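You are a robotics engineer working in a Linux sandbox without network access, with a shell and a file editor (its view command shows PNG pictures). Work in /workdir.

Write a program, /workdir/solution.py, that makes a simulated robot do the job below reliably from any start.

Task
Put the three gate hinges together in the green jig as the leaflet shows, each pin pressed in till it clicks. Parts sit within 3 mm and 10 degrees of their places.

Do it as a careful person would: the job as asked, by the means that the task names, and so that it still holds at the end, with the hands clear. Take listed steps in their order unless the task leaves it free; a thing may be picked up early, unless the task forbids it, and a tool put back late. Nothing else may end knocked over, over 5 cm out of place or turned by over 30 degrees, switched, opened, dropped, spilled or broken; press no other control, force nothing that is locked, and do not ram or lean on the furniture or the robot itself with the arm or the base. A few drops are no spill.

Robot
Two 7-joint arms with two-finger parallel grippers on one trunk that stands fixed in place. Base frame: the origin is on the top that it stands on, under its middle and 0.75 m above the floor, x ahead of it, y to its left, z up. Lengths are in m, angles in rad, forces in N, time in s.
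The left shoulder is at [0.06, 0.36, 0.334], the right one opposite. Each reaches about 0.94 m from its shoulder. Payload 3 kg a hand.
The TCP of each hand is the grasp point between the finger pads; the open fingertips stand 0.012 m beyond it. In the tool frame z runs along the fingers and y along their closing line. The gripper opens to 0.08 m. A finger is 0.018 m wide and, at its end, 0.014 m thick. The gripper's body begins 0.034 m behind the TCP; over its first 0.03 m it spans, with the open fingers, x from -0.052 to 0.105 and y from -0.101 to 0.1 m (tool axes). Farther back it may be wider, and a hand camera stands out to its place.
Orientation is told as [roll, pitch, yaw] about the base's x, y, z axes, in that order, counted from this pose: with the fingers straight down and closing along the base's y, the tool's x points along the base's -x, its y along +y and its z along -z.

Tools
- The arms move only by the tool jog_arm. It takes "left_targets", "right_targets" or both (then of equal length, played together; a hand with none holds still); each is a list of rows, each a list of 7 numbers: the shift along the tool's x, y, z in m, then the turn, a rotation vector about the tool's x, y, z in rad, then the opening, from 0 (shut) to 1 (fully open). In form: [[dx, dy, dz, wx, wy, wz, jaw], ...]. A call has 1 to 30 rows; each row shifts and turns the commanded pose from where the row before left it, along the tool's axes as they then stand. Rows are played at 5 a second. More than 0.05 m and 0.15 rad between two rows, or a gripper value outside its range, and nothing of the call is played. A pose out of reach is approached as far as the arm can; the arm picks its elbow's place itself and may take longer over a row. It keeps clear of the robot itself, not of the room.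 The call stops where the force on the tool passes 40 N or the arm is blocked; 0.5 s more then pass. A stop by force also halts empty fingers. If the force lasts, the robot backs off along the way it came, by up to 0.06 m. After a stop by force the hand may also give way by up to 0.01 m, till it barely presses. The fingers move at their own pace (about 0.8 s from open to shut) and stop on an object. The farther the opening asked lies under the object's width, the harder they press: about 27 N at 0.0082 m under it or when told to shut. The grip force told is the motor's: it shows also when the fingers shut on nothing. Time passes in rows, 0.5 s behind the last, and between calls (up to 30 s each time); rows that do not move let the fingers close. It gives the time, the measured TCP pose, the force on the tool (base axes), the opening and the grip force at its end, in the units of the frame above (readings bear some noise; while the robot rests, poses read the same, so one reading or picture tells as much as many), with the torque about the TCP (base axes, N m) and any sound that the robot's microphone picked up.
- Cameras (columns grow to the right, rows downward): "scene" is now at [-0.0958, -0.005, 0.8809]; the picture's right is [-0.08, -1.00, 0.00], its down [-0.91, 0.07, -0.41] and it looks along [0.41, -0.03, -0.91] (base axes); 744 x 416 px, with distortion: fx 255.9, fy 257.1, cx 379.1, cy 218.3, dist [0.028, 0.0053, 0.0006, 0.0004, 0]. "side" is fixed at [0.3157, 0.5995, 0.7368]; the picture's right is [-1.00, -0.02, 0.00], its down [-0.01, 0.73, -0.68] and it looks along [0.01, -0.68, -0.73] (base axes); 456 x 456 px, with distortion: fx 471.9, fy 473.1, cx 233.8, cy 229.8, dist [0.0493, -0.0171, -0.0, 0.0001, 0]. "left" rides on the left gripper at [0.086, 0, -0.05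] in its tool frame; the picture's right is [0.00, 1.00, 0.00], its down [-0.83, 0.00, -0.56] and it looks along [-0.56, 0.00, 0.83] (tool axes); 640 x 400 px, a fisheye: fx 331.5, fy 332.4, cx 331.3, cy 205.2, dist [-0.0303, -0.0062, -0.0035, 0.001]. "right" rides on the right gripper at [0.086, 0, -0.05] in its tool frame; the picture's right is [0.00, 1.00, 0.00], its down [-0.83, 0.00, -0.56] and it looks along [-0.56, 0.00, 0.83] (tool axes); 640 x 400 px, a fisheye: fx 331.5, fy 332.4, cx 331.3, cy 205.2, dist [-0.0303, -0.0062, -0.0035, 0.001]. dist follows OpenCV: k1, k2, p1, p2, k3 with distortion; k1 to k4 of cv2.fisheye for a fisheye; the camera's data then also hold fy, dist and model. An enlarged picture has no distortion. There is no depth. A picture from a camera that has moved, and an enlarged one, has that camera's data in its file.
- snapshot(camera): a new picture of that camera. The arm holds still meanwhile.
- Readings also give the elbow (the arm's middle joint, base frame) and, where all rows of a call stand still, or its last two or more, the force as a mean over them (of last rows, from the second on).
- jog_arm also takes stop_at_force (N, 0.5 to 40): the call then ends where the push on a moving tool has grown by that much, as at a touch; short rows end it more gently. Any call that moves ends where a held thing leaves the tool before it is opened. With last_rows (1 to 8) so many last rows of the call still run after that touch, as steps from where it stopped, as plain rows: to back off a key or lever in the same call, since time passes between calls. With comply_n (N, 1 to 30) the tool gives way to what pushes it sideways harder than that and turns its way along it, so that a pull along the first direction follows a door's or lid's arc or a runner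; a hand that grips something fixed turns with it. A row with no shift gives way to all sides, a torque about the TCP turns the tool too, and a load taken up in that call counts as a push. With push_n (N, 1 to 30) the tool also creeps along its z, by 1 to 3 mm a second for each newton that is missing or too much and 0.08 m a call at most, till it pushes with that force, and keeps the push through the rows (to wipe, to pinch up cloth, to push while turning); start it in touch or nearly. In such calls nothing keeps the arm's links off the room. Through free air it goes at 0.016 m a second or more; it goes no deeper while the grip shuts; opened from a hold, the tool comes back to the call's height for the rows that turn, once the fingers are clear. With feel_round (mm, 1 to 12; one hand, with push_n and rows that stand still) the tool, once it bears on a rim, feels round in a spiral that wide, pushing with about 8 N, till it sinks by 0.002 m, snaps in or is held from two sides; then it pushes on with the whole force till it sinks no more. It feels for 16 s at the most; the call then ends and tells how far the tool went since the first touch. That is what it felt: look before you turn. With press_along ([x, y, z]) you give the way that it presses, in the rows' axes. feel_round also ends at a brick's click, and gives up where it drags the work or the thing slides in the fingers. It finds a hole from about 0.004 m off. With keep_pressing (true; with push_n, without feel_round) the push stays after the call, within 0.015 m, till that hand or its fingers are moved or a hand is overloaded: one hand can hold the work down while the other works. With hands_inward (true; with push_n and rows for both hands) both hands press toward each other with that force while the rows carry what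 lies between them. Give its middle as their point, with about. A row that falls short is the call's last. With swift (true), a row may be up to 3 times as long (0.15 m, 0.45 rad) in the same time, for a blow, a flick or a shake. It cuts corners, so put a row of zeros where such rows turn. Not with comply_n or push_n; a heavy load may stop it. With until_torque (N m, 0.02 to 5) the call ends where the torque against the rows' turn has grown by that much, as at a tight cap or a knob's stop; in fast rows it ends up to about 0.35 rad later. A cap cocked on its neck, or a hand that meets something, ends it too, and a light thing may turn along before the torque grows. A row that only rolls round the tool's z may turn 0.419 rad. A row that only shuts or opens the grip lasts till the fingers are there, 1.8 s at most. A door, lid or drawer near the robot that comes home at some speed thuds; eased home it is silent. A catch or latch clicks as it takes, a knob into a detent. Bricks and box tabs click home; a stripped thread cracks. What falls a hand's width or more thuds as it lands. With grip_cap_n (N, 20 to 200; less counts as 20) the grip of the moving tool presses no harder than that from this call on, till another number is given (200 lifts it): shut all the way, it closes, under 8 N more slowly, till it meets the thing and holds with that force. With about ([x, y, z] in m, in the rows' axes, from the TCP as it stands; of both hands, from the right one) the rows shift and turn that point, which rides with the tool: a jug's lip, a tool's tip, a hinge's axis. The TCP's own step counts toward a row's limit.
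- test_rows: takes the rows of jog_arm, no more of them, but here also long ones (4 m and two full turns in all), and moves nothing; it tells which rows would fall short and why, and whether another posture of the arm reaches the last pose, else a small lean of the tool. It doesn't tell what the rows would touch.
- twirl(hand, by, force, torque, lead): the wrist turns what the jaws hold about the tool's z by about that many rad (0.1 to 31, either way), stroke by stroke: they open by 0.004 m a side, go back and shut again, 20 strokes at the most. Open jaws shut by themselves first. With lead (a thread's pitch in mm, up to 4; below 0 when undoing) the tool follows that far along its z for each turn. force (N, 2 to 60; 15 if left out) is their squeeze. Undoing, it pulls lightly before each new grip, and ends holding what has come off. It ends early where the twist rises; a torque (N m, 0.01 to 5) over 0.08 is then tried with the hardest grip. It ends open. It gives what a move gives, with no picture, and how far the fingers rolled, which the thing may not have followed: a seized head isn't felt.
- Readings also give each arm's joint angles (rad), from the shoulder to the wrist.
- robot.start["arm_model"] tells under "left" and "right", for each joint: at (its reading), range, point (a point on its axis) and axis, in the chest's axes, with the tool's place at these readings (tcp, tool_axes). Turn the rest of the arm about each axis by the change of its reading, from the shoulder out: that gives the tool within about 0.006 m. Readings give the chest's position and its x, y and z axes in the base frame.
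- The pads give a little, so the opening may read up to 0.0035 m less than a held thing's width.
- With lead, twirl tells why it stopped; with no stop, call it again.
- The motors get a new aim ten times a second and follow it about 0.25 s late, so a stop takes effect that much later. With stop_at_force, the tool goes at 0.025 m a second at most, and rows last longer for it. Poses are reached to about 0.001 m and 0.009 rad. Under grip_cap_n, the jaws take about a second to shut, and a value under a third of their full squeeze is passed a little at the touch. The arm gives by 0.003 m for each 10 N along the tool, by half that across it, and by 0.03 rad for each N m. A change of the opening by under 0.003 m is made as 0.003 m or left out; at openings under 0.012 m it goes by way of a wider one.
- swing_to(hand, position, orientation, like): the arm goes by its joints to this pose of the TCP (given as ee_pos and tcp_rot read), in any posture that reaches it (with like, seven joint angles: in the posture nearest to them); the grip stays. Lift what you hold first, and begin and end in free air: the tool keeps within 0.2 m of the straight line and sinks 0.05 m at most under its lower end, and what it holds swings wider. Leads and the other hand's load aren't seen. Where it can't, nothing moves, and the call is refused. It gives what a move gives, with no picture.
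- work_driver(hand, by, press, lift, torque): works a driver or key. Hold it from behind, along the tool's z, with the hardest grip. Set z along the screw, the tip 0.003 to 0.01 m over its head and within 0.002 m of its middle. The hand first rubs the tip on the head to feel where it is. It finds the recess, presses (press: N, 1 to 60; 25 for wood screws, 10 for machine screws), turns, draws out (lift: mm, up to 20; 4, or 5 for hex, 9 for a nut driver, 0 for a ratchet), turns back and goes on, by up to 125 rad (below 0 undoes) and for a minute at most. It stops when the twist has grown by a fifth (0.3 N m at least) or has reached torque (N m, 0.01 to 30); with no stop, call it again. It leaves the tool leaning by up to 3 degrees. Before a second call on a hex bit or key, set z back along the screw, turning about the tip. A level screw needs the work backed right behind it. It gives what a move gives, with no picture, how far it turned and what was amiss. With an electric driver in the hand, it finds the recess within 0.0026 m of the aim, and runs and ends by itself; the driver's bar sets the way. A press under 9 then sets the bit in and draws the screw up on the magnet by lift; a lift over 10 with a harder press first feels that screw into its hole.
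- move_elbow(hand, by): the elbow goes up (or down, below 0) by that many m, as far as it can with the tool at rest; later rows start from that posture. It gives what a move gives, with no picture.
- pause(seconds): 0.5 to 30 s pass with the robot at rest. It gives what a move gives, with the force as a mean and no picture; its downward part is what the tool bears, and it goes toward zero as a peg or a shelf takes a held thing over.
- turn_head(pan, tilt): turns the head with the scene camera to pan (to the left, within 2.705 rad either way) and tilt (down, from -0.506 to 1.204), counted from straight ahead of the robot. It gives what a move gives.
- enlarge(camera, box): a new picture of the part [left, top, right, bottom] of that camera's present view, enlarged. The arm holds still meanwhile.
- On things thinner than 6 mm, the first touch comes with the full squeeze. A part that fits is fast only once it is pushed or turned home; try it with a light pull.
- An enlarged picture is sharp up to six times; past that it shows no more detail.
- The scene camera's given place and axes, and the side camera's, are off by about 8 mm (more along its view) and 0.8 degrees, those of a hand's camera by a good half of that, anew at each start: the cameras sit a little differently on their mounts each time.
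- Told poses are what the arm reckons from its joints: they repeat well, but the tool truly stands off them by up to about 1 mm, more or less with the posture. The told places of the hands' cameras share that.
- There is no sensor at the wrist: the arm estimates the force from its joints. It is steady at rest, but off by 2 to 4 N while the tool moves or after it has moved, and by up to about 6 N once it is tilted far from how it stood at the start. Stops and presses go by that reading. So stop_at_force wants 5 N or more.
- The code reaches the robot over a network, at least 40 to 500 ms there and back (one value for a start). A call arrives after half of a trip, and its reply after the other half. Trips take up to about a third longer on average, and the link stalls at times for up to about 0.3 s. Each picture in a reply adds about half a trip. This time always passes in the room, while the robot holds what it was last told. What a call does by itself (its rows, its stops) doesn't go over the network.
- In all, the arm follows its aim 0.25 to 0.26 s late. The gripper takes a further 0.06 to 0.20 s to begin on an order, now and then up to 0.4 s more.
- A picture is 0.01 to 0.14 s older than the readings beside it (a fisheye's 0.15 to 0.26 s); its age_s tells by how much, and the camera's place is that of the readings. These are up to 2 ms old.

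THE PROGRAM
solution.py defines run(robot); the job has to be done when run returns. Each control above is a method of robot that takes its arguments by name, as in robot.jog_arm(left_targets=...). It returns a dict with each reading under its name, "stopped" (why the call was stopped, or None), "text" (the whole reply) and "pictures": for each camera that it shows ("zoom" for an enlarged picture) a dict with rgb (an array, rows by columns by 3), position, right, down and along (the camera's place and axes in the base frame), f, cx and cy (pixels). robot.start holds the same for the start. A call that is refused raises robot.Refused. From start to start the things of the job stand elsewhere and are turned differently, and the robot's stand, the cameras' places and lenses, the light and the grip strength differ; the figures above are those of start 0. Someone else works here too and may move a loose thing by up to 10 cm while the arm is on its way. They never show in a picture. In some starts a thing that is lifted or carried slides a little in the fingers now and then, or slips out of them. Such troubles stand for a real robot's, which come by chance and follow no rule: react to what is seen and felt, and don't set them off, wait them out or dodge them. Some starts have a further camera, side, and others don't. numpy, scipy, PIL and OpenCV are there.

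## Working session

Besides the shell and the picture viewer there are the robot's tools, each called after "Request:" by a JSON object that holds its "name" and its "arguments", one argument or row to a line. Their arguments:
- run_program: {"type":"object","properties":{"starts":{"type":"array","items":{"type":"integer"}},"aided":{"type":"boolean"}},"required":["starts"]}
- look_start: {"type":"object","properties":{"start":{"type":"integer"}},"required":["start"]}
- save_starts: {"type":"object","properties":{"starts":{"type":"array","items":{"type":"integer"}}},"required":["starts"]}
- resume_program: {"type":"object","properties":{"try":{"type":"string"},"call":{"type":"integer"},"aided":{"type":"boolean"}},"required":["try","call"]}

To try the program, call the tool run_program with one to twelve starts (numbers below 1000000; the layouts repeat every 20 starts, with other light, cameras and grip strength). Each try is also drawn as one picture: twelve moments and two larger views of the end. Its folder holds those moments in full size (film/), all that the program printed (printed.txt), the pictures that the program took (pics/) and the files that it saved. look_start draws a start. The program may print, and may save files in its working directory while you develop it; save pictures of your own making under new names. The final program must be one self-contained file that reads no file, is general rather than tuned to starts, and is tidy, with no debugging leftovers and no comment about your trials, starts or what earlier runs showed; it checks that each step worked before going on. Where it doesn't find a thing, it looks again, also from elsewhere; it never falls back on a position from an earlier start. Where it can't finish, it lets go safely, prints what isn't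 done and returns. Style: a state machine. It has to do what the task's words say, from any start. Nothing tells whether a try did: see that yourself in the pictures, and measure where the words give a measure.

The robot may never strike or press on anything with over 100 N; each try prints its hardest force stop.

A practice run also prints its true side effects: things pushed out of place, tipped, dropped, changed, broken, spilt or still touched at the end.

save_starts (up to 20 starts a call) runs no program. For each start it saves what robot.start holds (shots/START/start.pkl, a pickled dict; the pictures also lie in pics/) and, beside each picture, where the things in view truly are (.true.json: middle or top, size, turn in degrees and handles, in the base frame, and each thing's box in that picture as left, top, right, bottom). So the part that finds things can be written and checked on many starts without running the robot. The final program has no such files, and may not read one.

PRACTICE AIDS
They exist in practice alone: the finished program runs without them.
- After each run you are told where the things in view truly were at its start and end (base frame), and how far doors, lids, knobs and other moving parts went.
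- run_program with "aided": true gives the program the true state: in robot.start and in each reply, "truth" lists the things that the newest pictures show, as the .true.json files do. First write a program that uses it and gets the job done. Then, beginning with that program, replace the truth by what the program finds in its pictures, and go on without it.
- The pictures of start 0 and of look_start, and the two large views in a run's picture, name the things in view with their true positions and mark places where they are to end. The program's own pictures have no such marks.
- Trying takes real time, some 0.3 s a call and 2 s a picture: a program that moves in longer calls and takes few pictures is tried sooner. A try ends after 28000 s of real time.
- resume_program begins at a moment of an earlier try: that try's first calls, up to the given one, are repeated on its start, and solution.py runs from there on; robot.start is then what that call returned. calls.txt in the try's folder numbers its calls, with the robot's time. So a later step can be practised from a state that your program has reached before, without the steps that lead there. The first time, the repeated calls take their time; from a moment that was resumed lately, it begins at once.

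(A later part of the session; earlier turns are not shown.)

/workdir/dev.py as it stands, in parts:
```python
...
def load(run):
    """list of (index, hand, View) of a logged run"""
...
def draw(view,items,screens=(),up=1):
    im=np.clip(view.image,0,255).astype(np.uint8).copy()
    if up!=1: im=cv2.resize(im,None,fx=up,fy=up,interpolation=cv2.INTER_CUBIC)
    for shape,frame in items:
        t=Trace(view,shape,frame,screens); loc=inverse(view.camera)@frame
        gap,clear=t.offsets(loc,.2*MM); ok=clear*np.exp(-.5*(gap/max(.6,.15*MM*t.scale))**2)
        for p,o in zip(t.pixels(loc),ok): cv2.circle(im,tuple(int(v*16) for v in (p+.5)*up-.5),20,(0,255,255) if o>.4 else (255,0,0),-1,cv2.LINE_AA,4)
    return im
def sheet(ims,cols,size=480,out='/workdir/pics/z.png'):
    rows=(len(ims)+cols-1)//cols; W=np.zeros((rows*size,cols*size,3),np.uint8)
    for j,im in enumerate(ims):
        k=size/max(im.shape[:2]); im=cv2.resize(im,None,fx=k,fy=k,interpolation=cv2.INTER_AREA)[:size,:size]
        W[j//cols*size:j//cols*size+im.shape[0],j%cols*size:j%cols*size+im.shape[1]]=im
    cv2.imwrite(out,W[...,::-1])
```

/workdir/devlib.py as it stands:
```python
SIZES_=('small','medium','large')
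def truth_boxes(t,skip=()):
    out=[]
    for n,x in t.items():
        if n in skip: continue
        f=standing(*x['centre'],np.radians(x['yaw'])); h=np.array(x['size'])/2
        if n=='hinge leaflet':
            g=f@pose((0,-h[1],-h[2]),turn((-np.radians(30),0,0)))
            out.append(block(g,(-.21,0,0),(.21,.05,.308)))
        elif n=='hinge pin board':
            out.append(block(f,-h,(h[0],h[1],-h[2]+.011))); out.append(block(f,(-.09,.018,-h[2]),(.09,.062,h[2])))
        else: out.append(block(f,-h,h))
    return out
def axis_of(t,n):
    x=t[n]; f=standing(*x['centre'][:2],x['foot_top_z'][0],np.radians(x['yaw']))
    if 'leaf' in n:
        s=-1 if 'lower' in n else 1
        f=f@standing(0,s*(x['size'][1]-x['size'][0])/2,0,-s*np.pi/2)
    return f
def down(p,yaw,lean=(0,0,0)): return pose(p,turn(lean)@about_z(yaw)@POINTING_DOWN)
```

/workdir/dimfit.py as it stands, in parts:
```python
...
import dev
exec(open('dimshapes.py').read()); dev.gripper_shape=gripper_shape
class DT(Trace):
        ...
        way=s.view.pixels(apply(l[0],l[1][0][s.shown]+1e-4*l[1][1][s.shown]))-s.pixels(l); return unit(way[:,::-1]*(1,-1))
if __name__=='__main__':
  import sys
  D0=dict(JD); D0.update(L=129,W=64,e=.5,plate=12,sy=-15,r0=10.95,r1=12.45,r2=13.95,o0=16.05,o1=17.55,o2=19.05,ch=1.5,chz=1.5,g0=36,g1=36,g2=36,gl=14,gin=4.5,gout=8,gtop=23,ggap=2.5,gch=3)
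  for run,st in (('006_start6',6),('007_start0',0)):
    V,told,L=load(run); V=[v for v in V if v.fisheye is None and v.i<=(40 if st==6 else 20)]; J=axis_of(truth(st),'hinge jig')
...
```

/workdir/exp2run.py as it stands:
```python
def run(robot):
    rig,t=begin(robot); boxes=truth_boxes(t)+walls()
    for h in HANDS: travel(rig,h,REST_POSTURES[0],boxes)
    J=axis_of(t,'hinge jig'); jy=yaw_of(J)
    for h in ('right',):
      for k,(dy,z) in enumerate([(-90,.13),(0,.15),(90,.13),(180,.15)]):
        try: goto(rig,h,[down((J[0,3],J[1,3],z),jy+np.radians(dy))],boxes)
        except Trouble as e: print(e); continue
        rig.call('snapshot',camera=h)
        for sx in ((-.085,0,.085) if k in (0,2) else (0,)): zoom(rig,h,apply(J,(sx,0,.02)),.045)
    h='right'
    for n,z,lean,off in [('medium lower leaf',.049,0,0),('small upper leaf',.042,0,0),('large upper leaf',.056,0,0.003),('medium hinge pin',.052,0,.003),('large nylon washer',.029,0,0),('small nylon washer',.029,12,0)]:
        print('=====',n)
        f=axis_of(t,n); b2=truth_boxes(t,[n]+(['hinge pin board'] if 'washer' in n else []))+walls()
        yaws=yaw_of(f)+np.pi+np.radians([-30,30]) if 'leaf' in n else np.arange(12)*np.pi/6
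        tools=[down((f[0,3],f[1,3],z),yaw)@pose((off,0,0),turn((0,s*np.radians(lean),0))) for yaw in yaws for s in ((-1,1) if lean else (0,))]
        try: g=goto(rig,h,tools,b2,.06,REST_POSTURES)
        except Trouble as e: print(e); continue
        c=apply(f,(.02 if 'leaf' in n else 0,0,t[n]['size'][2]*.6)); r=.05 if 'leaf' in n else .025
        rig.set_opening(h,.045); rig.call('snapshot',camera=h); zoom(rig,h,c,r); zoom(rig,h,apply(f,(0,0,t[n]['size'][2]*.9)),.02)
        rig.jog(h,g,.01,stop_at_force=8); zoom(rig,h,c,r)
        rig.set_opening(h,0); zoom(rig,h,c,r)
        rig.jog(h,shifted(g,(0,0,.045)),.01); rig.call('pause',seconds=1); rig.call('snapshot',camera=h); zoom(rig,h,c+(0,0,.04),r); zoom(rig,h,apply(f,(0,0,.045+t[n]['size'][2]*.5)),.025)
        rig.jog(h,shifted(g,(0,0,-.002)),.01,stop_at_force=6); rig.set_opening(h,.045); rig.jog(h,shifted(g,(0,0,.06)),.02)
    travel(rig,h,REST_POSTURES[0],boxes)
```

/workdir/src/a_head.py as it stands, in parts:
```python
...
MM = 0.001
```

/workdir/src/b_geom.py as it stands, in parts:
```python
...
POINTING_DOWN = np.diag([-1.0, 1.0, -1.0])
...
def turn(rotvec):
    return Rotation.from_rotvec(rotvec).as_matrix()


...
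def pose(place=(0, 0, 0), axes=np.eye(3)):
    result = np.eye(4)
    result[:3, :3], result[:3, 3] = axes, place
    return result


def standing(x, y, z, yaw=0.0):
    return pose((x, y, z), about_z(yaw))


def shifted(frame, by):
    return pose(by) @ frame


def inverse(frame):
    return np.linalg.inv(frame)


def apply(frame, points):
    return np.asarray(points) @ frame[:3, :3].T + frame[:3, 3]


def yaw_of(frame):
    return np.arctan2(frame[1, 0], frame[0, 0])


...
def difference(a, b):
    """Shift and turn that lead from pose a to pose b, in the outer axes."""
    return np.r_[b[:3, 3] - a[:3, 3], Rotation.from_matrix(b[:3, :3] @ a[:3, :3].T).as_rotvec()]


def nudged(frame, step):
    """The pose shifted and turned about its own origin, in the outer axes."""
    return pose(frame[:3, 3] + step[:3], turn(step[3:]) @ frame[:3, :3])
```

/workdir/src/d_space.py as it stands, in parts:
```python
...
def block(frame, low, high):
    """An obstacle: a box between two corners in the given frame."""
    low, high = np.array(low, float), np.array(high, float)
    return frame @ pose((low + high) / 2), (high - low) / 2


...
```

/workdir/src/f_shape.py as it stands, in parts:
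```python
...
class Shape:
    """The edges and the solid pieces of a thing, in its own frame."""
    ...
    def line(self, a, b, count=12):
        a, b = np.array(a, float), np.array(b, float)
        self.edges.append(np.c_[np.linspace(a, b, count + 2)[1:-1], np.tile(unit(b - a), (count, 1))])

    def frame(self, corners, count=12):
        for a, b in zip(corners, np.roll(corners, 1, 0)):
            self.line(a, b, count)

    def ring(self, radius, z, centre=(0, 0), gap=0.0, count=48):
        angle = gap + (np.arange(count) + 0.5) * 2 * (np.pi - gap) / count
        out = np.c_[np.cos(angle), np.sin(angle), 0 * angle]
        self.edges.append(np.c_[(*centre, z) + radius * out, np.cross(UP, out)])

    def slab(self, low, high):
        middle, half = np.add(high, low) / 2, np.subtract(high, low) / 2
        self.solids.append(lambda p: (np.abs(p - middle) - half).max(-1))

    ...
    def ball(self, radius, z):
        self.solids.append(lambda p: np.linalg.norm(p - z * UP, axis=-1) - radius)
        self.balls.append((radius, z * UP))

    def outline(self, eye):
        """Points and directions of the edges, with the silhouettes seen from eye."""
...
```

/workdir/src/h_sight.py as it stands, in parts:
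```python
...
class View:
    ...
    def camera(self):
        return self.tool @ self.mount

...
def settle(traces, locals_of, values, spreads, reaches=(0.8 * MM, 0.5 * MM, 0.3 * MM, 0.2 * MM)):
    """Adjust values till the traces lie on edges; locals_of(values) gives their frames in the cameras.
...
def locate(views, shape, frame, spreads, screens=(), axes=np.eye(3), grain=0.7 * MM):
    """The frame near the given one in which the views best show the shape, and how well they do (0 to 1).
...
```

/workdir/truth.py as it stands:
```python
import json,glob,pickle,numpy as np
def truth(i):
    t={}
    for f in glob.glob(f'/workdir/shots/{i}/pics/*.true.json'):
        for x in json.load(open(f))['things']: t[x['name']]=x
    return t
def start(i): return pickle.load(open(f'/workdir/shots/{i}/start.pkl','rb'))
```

View /workdir/pics/z.png

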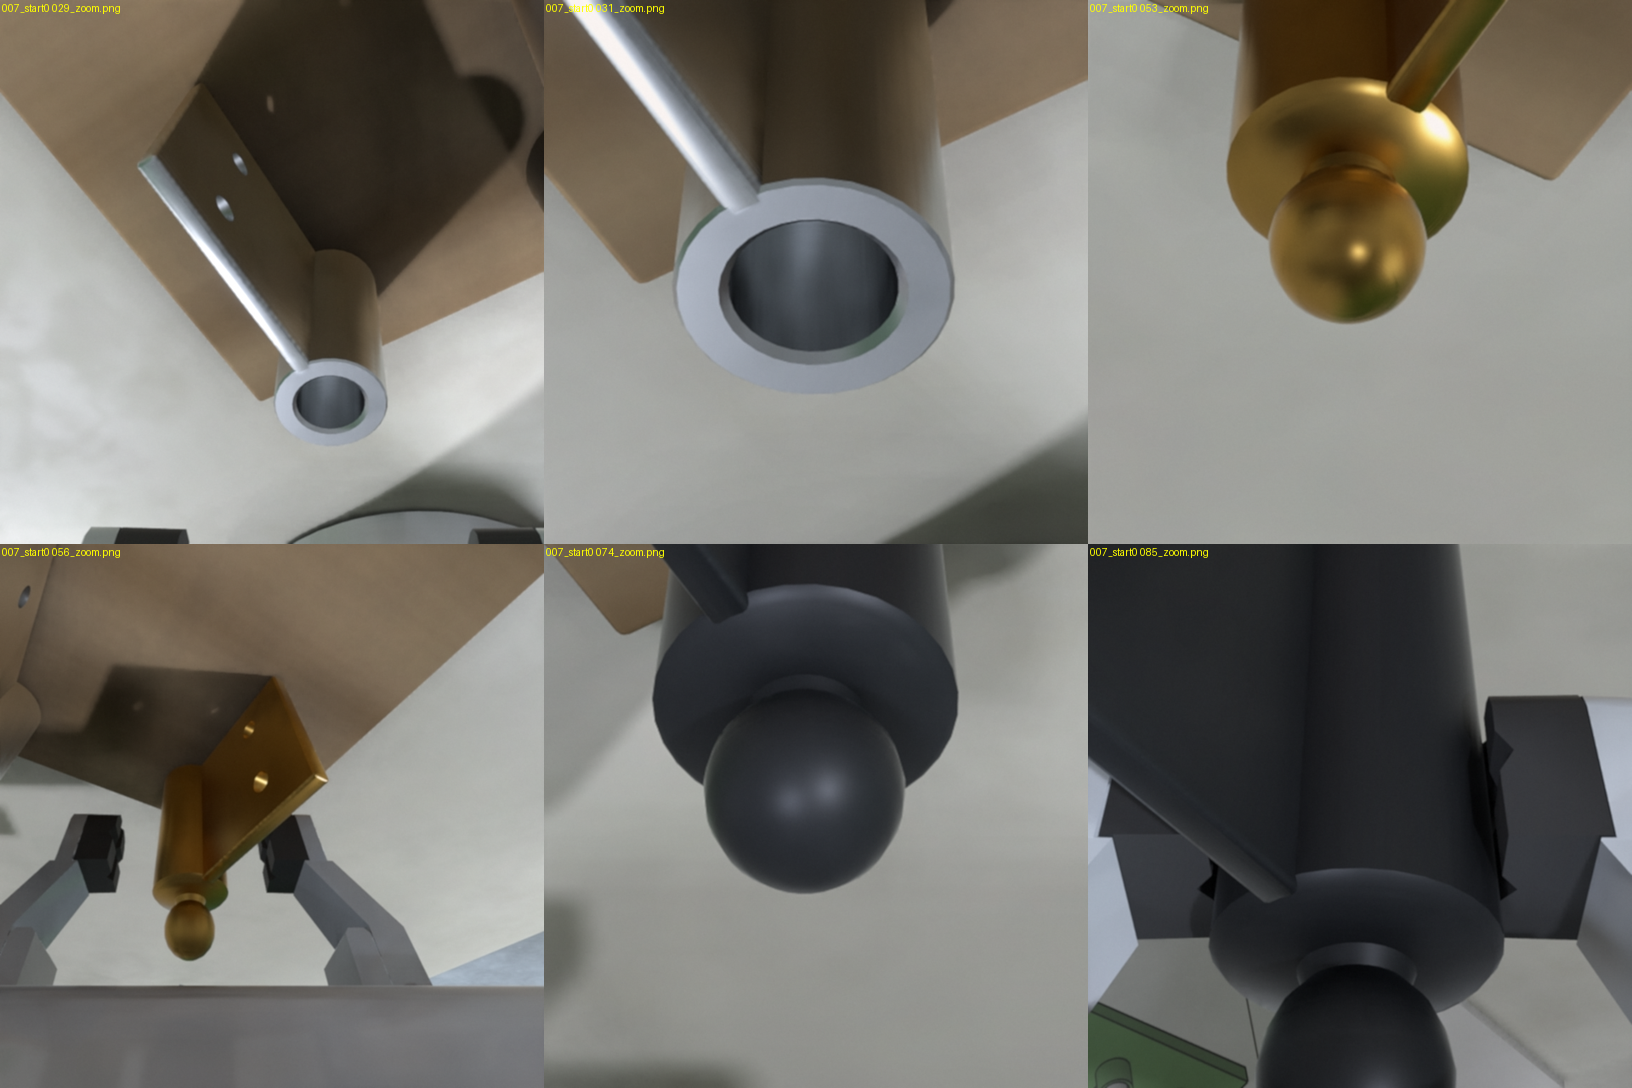

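```bash
cd /workdir && cat >> dimshapes.py <<'EOF'
def blade(s,D):
    for side in (-1,1):
        y=side*D.t
        for z in (D.zb,D.h-D.zt): s.line((D.r+2*MM,y,z),(D.l-MM,y,z),14)
        s.line((D.l-D.le,y,MM),(D.l-D.le,y,D.h-MM),14)
    for z in (D.zb,D.h-D.zt): s.line((D.l-D.le,-D.t,z),(D.l-D.le,D.t,z),2)
    s.slab((D.r-MM,-D.t,0),(D.l-D.le,D.t,D.h-D.zt))
def ns(d): return type('D',(),{k:v*MM for k,v in d.items()})
def lower_of(d):
    D=ns(d); s=Shape(); s.rod(D.r,D.c,D.h-D.c,bore=D.b+D.cb)
    s.ring(D.r,D.h-D.c,gap=.2); s.ring(D.r-D.c,D.h,gap=.2); s.ring(D.b+D.cb,D.h); s.ring(D.b,D.h-D.cb); s.ring(D.r,D.c0,gap=.2); blade(s,D); return s
def upper_of(d):
    D=ns(d); s=Shape(); s.rod(D.r,D.c0,D.h-D.c); s.ring(D.r,D.h-D.c,gap=.2); s.ring(D.r,D.c0,gap=.2); s.ball(D.br,D.bz); blade(s,D); return s
def pin_of(d):
    D=ns(d); s=Shape(); s.rod(D.r,D.cz,D.h-D.cz); s.ring(D.r,D.h-D.cz); s.ring(D.r-D.c,D.h); s.ring(D.r,D.c0); return s
def washer_of(d):
    D=ns(d); s=Shape(); s.rod(D.r,0,D.h-D.c,bore=D.b+D.cb); s.ring(D.r,D.h-D.c); s.ring(D.r,D.c0); s.ring(D.b+D.cb,D.h); s.ring(D.b,D.h-D.cb); return s
EOF
cat > dimfit2.py <<'EOF'
from dimfit import *
def dimfit(V,maker,D0,fixed,groups,screens=(),spread=np.array([.003,.003,.002,.01,.01,.03])):
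    keys=[k for k in D0 if k not in fixed]; G=len(groups); s=maker(D0)
    fs=[locate([v for v in V if v.i in ids],s,f,spread,screens)[0] for ids,f in groups]
    V=[v for v in V if any(v.i in ids for ids,f in groups)]; gi=[[v.i in ids for ids,f in groups].index(True) for v in V]
    def dims(x): return {**D0,**{k:D0[k]+x[6*G+j]*1000 for j,k in enumerate(keys)}}
    def locs(x):
        sh=maker(dims(x)); F=[nudged(fs[g],x[6*g:6*g+6]) for g in range(G)]
        return [(inverse(v.camera)@F[g],sh.outline(apply(inverse(F[g]),v.camera[:3,3]))) for v,g in zip(V,gi)]
    x=np.zeros(6*G+len(keys)); sp=np.r_[np.tile(spread,G),[.001]*len(keys)]
    for reaches in ((.8e-3,.6e-3,.5e-3),(.4e-3,.3e-3,.2e-3),(.2e-3,.2e-3)):
        sh=maker(dims(x)); T=[DT(v,sh,nudged(fs[g],x[6*g:6*g+6]),screens) for v,g in zip(V,gi)]
        x,q=settle(T,locs,x,sp,reaches)
    F=[nudged(fs[g],x[6*g:6*g+6]) for g in range(G)]
    print(round(q,2),{k:round(float(v),2) for k,v in dims(x).items()})
    for f,(ids,f0) in zip(F,groups): print('   ',difference(f0,f)*1000)
    return [draw(v,[(maker(dims(x)),F[g])],screens) for v,g in zip(V,gi)]
if __name__=='__main__':
    V,told,L=load('007_start0'); t=truth(0); V=[v for v in V if v.fisheye is None]; print([v.i for v in V])
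    C=nudged(np.eye(4),np.array([-2.105,0.861,-5.545,0.895,14.084,-18.54])*MM)
    for v in V: v.mount=standing(0,0,0,.0153+.0)@told['right']@C
    ims=[]; up=lambda f:shifted(f,(0,0,.045))
    f=axis_of(t,'medium lower leaf'); ims+=dimfit(V,lower_of,dict(r=12,h=49,c=.6,c0=.5,b=7.1,cb=.8,t=1.9,l=61,le=.3,zb=.3,zt=.3),('r','l'),[((24,25,27),f),((33,34),up(f))])[::2]
    f=axis_of(t,'small upper leaf'); ims+=dimfit(V,upper_of,dict(r=10.5,h=42,c=.6,c0=.5,br=6.3,bz=49.7,t=1.9,l=52.5,le=.3,zb=.3,zt=.3),('r','l'),[((42,43,45),f),((51,52),up(f))])[::3]
    f=axis_of(t,'large upper leaf'); ims+=dimfit(V,upper_of,dict(r=13.5,h=56,c=.6,c0=.5,br=8.1,bz=65,t=1.9,l=69.5,le=.3,zb=.3,zt=.3),('r','l'),[((59,60,62),f),((68,69),up(f))])[::3]
    f=axis_of(t,'medium hinge pin'); b=Shape(); b.slab((-.03,-.03,0),(.03,.03,.016)); ims+=dimfit(V,pin_of,dict(r=7,h=52,c=1,cz=1,c0=.5),('r',),[((77,78,80),f),((86,87),up(f))],[(b,f)])[::3]
    sheet(ims,3)
EOF
python3 dimfit2.py
```

```text
[7, 8, 9, 12, 15, 16, 17, 20, 24, 25, 27, 29, 33, 34, 42, 43, 45, 47, 51, 52, 59, 60, 62, 64, 68, 69, 77, 78, 80, 82, 86, 87]
0.63 {'r': 12.0, 'h': 48.94, 'c': 0.38, 'c0': 0.42, 'b': 7.2, 'cb': 0.85, 't': 1.99, 'l': 61.0, 'le': -0.13, 'zb': 0.33, 'zt': 0.4}
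    [-0.629 -0.071 -0.474 -1.727  3.436 10.54 ]
    [ 0.269  0.101 -0.583  2.283  3.251 17.486]
0.67 {'r': 10.5, 'h': 41.83, 'c': 0.69, 'c0': 0.48, 'br': 6.38, 'bz': 49.92, 't': 1.96, 'l': 52.5, 'le': 0.48, 'zb': 0.33, 'zt': 0.38}
    [ 0.193 -0.063 -0.412  2.282  0.109  9.963]
    [ 0.987  0.403 -0.311  3.471  3.317 15.235]
0.62 {'r': 13.5, 'h': 55.8, 'c': 0.83, 'c0': 0.47, 'br': 8.25, 'bz': 65.39, 't': 1.88, 'l': 69.5, 'le': 0.2, 'zb': 0.28, 'zt': 0.27}
    [ 0.053 -0.265 -0.217 -0.891  1.942  9.382]
    [ 0.305 -0.31  -0.407 -1.596 -1.868 19.78 ]
0.77 {'r': 7.0, 'h': 51.92, 'c': 0.99, 'cz': 1.04, 'c0': 0.62}
    [-0.385  1.061 -0.789  2.042  1.395 -0.003]
    [-0.517  0.966 -1.37  -1.43   2.491  0.06 ]
```

View /workdir/pics/z.png

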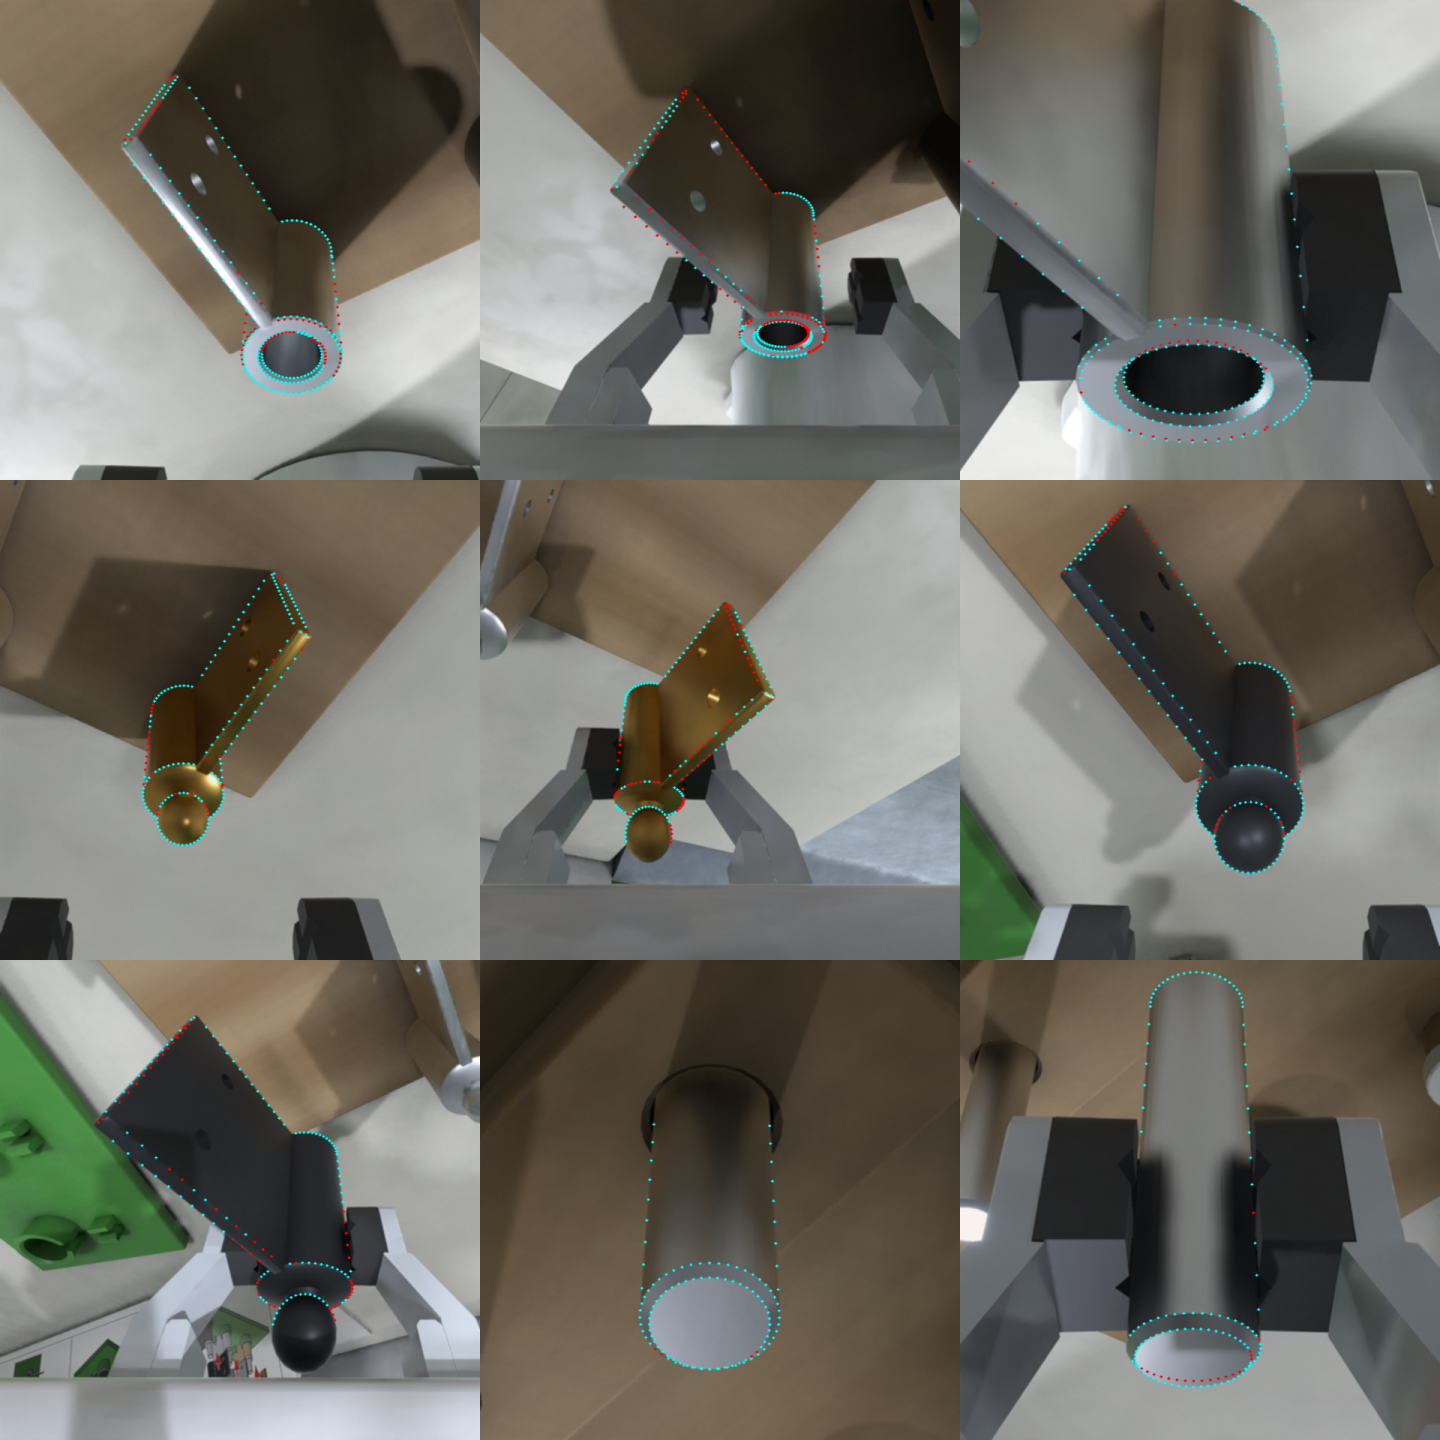

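```bash
cd /workdir && cat > src/g_things.py <<'EOF'


# ---------------------------------------------------------------- the things of the job

SIZES = ("small", "medium", "large")
BARREL_RADIUS = np.array([10.5, 12.0, 13.5]) * MM
BARREL_HEIGHT = np.array([42.0, 49.0, 56.0]) * MM
BLADE_REACH = np.array([52.5, 61.0, 69.5]) * MM
PIN_RADIUS = np.array([6.0, 7.0, 8.0]) * MM
PIN_LENGTH, PIN_DEPTH, WASHER_HEIGHT = 52 * MM, 26 * MM, 5 * MM
PLATE_TOP, SOCKET_TOP, BOARD_TOP, PIN_BLOCK_TOP, POST_TOP = 12 * MM, 28 * MM, 11 * MM, 27 * MM, 20 * MM
JIG_HALF = np.array([0.065, 0.13])
SOCKETS = np.array([(-0.015, y) for y in (0.085, 0.0, -0.085)])
LEAFLET_HALF_WIDTH, LEAFLET_LENGTH, LEAFLET_LEAN = 0.21, 0.306, np.radians(30)


def rectangle(x0, x1, y0, y1, z):
    return np.array([(x0, y0, z), (x1, y0, z), (x1, y1, z), (x0, y1, z)])


def gripper_shape(opening):
    shape = Shape()
    shape.slab((-0.022, -0.104, -0.1), (0.022, 0.104, -0.035))
    for side in (-1, 1):
        for inner, outer, back, front in ((0.0005, 0.015, -0.011, 0.0125), (0.009, 0.028, -0.04, -0.008)):
            low, high = sorted(side * (opening / 2 + np.array([inner, outer])))
            shape.slab((-0.0105, low, back), (0.0105, high, front))
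    return shape


def jig_shape():
    """The jig, with x along its slots."""
    shape = Shape()
    x, y = JIG_HALF - 1.25 * MM
    shape.frame(rectangle(-x, x, -y, y, PLATE_TOP), 24)
    shape.slab((-x, -y, 0), (x, y, PLATE_TOP))
    for centre, radius in zip(SOCKETS, BARREL_RADIUS):
        for wider, z in ((5.6, SOCKET_TOP), (2.0, SOCKET_TOP), (0.46, SOCKET_TOP - 1.5 * MM), (5.6, PLATE_TOP)):
            shape.ring(radius + wider * MM, z, centre, gap=0.45, count=40)
        shape.rod(radius + 5.6 * MM, PLATE_TOP, SOCKET_TOP, centre, bore=radius + 2 * MM)
        near, far = centre[0] + 35.9 * MM, centre[0] + 50.05 * MM
        for side in (-1, 1):
            low, high = sorted(centre[1] + side * np.array([4.54, 8.07]) * MM)
            for z in (PLATE_TOP, 23 * MM):
                shape.frame(rectangle(near, far, low, high, z), 4)
            shape.slab((near, low - 2 * MM * (side > 0), 0), (far, high + 2 * MM * (side < 0), 20 * MM))
            shape.slab((near, low, 0), (far, high, 23 * MM))
    return shape


def leaf_shape(size, upper, with_blade=True):
    """A leaf standing on its foot, with x along the blade."""
    shape, radius, height = Shape(), BARREL_RADIUS[size], BARREL_HEIGHT[size]
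    bore, notch = PIN_RADIUS[size] + 0.2 * MM, 0.2 * with_blade
    shape.ring(radius, 0.5 * MM, gap=notch)
    if upper:
        shape.rod(radius, 0.5 * MM, height - 0.9 * MM)
        shape.ring(radius, height - 0.9 * MM, gap=notch)
        shape.ball(0.61 * radius, height + 2.5 * MM + 0.515 * radius)
    else:
        shape.rod(radius, 0.5 * MM, height - 0.5 * MM, bore=bore + 0.8 * MM)
        shape.ring(radius - 0.1 * MM, height - 0.3 * MM, gap=notch)
        shape.ring(bore + 0.8 * MM, height, count=36)
        shape.ring(bore, height - 0.8 * MM, count=24)
    if with_blade:
        end, low, high = BLADE_REACH[size] - 0.2 * MM, 0.3 * MM, height - 0.35 * MM
        for y in (-1.95 * MM, 1.95 * MM):
            shape.line((radius, y, low), (end, y, low), 16)
            shape.line((radius, y, high), (end, y, high), 20)
            shape.line((end, y, low), (end, y, high), 12)
        shape.line((end, -2 * MM, high), (end, 2 * MM, high), 3)
        shape.slab((radius - MM, -1.95 * MM, 0), (end, 1.95 * MM, high))
    return shape


def pin_shape(size):
    shape, radius = Shape(), PIN_RADIUS[size]
    shape.rod(radius, MM, PIN_LENGTH - MM)
    shape.ring(radius, 0.7 * MM)
    shape.ring(radius, PIN_LENGTH - MM)
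    shape.ring(radius - MM, PIN_LENGTH)
    return shape


def washer_shape(size):
    shape, radius, bore = Shape(), BARREL_RADIUS[size] - 0.25 * MM, PIN_RADIUS[size] + 0.4 * MM
    shape.rod(radius, 0, WASHER_HEIGHT, bore=bore + 0.8 * MM, outlined=False)
    shape.ring(radius, 0.2 * MM)
    shape.ring(radius, WASHER_HEIGHT - 0.2 * MM)
    shape.ring(bore + 0.8 * MM, WASHER_HEIGHT)
    return shape


class Part:
    """A loose part: what it is, where it belongs in the jig and where it was last seen."""

    def __init__(self, kind, size):
        self.kind, self.size, self.name = kind, size, f"{SIZES[size]} {kind}"
        self.frame, self.seated = None, False
        self.radius, self.height, self.reach = BARREL_RADIUS[size], BARREL_HEIGHT[size], 0.0
        shoulder = PLATE_TOP + BARREL_HEIGHT[size]
        pin_top = shoulder - PIN_DEPTH + PIN_LENGTH
        if kind == "pin":
            self.shape = self.core = pin_shape(size)
            self.radius, self.height, self.grip_level = PIN_RADIUS[size], PIN_LENGTH, PIN_LENGTH - 6 * MM
            self.store_level, level, self.mouth = BOARD_TOP, shoulder - PIN_DEPTH, shoulder
        elif kind == "washer":
            self.shape = self.core = washer_shape(size)
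            self.radius, self.height, self.grip_level = self.radius - 0.25 * MM, WASHER_HEIGHT, WASHER_HEIGHT / 2
            self.store_level, level, self.mouth = POST_TOP, shoulder, pin_top
        else:
            upper = kind == "upper leaf"
            self.shape, self.core = leaf_shape(size, upper), leaf_shape(size, upper, with_blade=False)
            self.reach, self.store_level = BLADE_REACH[size], BOARD_TOP
            self.grip_level = self.height - (5 if upper else 8) * MM
            self.height += upper * (2.5 * MM + 1.125 * self.radius)
            level, self.mouth = (shoulder + WASHER_HEIGHT, pin_top) if upper else (PLATE_TOP, SOCKET_TOP)
        self.seat = standing(*SOCKETS[size], level, np.pi * (kind == "upper leaf"))

    def boxes(self):
        r = self.radius
        boxes = [block(self.frame, (-r, -r, 0), (r, r, self.height))]
        if self.reach:
            boxes.append(block(self.frame, (0, -2 * MM, 0), (self.reach, 2 * MM, BARREL_HEIGHT[self.size])))
        return boxes

    def balls(self, in_hand):
        """Balls in the tool's frame that cover the part while it is held."""
        r = self.radius
        levels = np.linspace(min(r, self.height) / 2, self.height - min(r, self.height) / 2, 3)
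        middles = [(x, 0, z) for x in np.linspace(0, self.reach - r / 2, 4 if self.reach else 1) for z in levels]
        return np.c_[apply(in_hand, middles), np.full(len(middles), 1.1 * r)]

    def grips(self):
        """Poses of the tool in the part's frame from which it can be held, each with a cost."""
        if self.reach:
            spins = [(np.radians(180 + by), abs(by) / 300) for by in (0, -15, 15, -30, 30)]
            spins += [(np.radians(by), 0.8) for by in (0, -30, 30)]
        else:
            spins = [(spin, 0.0) for spin in np.arange(18) * np.pi / 9]
        leans = (0, -8, 8, -16, 16) if self.kind == "washer" else (0, -10, 10)
        back = pose((0, 0, -7.5 * MM * (self.kind == "washer")))
        return [(standing(0, 0, self.grip_level, spin) @ pose(axes=POINTING_DOWN @ turn((0, np.radians(lean), 0))) @ back,
                 cost + abs(lean) / 25, lean) for spin, cost in spins for lean in leans]
EOF
python3 - <<'EOF'
import re
s=open('/workdir/dimshapes.py').read()
s=s[s.index('JD=dict'):]
open('/workdir/dimshapes.py','w').write(s)
s=open('/workdir/dimfit.py').read().replace("; dev.gripper_shape=gripper_shape","")
open('/workdir/dimfit.py','w').write(s)
EOF
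cat >> devlib.py <<'EOF'
TNAME={'pin':'hinge pin','washer':'nylon washer','lower leaf':'lower leaf','upper leaf':'upper leaf'}
def true_part(t,p): return axis_of(t,SIZES[p.size]+' '+TNAME[p.kind])
def true_jig(t): return axis_of(t,'hinge jig')@standing(0,0,0,np.pi/2)
def true_leaflet(t):
    x=t['hinge leaflet']; return standing(*x['centre'][:2],0,np.radians(x['yaw']))@standing(0,-x['size'][1]/2,0,np.pi/2)
EOF
cat > t2.py <<'EOF'
from dev import *
for i in range(20):
    t=truth(i); J=true_jig(t); Lf=true_leaflet(t)
    c=apply(inverse(Lf)@J,rectangle(-.065,.065,-.13,.13,0))
    others=[apply(inverse(Lf)@axis_of(t,n),rectangle(*(np.array([-1,1,0,0])*t[n]['size'][0]/2+np.array([0,0,-1,1])*t[n]['size'][1]/2),0)) for n in ('hinge leaf board','hinge pin board') if n in t]
    print(i,'leaflet',Lf[:2,3],'%.0f'%np.degrees(yaw_of(Lf)),'jig',J[:2,3],'%.0f'%np.degrees(yaw_of(J)),'gap %.3f'%-c[:,0].max(),['%.3f'%-o[:,0].max() for o in others],len(t))
EOF
python3 t2.py
```

```text
0 leaflet [ 0.484 -0.188] -2 jig [ 0.299 -0.034] 69 gap 0.046 ['0.082'] 15
1 leaflet [0.456 0.03 ] 2 jig [ 0.255 -0.033] 176 gap 0.124 ['0.013', '0.047'] 16
2 leaflet [ 0.488 -0.043] 3 jig [ 0.316 -0.022] 76 gap 0.027 ['0.039', '0.092'] 16
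3 leaflet [ 0.445 -0.081] -2 jig [ 0.268 -0.075] 85 gap 0.043 ['0.038', '0.094'] 16
4 leaflet [ 0.484 -0.078] -7 jig [ 0.27  -0.046] 127 gap 0.078 ['0.101', '0.016'] 16
5 leaflet [0.476 0.086] -4 jig [ 0.24  -0.015] 168 gap 0.146 ['0.054'] 15
6 leaflet [ 0.377 -0.099] -1 jig [ 0.205 -0.073] 70 gap 0.028 ['0.054'] 15
7 leaflet [ 0.47  -0.115] 5 jig [ 0.317 -0.014] 170 gap 0.047 ['-0.008', '0.135'] 16
8 leaflet [ 0.484 -0.138] -1 jig [ 0.374 -0.187] 4 gap 0.033 ['0.058', '0.060'] 16
9 leaflet [ 0.483 -0.056] 3 jig [0.323 0.024] -85 gap 0.023 ['0.043'] 15
10 leaflet [ 0.449 -0.134] -1 jig [ 0.261 -0.144] -83 gap 0.050 ['0.043', '0.020'] 16
11 leaflet [ 0.474 -0.085] 6 jig [ 0.256 -0.017] 36 gap 0.088 ['0.000', '0.068'] 16
12 leaflet [ 0.483 -0.045] -6 jig [ 0.297 -0.023] 124 gap 0.046 ['0.079', '0.007'] 16
13 leaflet [ 0.466 -0.146] 0 jig [ 0.271 -0.142] 69 gap 0.051 ['0.037', '0.092'] 16
14 leaflet [ 0.473 -0.103] 8 jig [ 0.288 -0.007] -130 gap 0.035 ['-0.017'] 15
15 leaflet [ 0.428 -0.062] 4 jig [ 0.226 -0.048] 118 gap 0.055 ['0.023', '0.059'] 16
16 leaflet [0.452 0.021] -3 jig [ 0.268 -0.056] -109 gap 0.036 ['0.043', '0.002'] 16
17 leaflet [ 0.435 -0.109] 4 jig [ 0.295 -0.025] 0 gap 0.060 ['-0.026'] 15
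18 leaflet [0.485 0.039] 3 jig [0.273 0.017] -110 gap 0.067 ['0.051', '0.129'] 16
19 leaflet [ 0.426 -0.119] 5 jig [ 0.245 -0.075] 0 gap 0.100 ['0.035', '0.102'] 16
```

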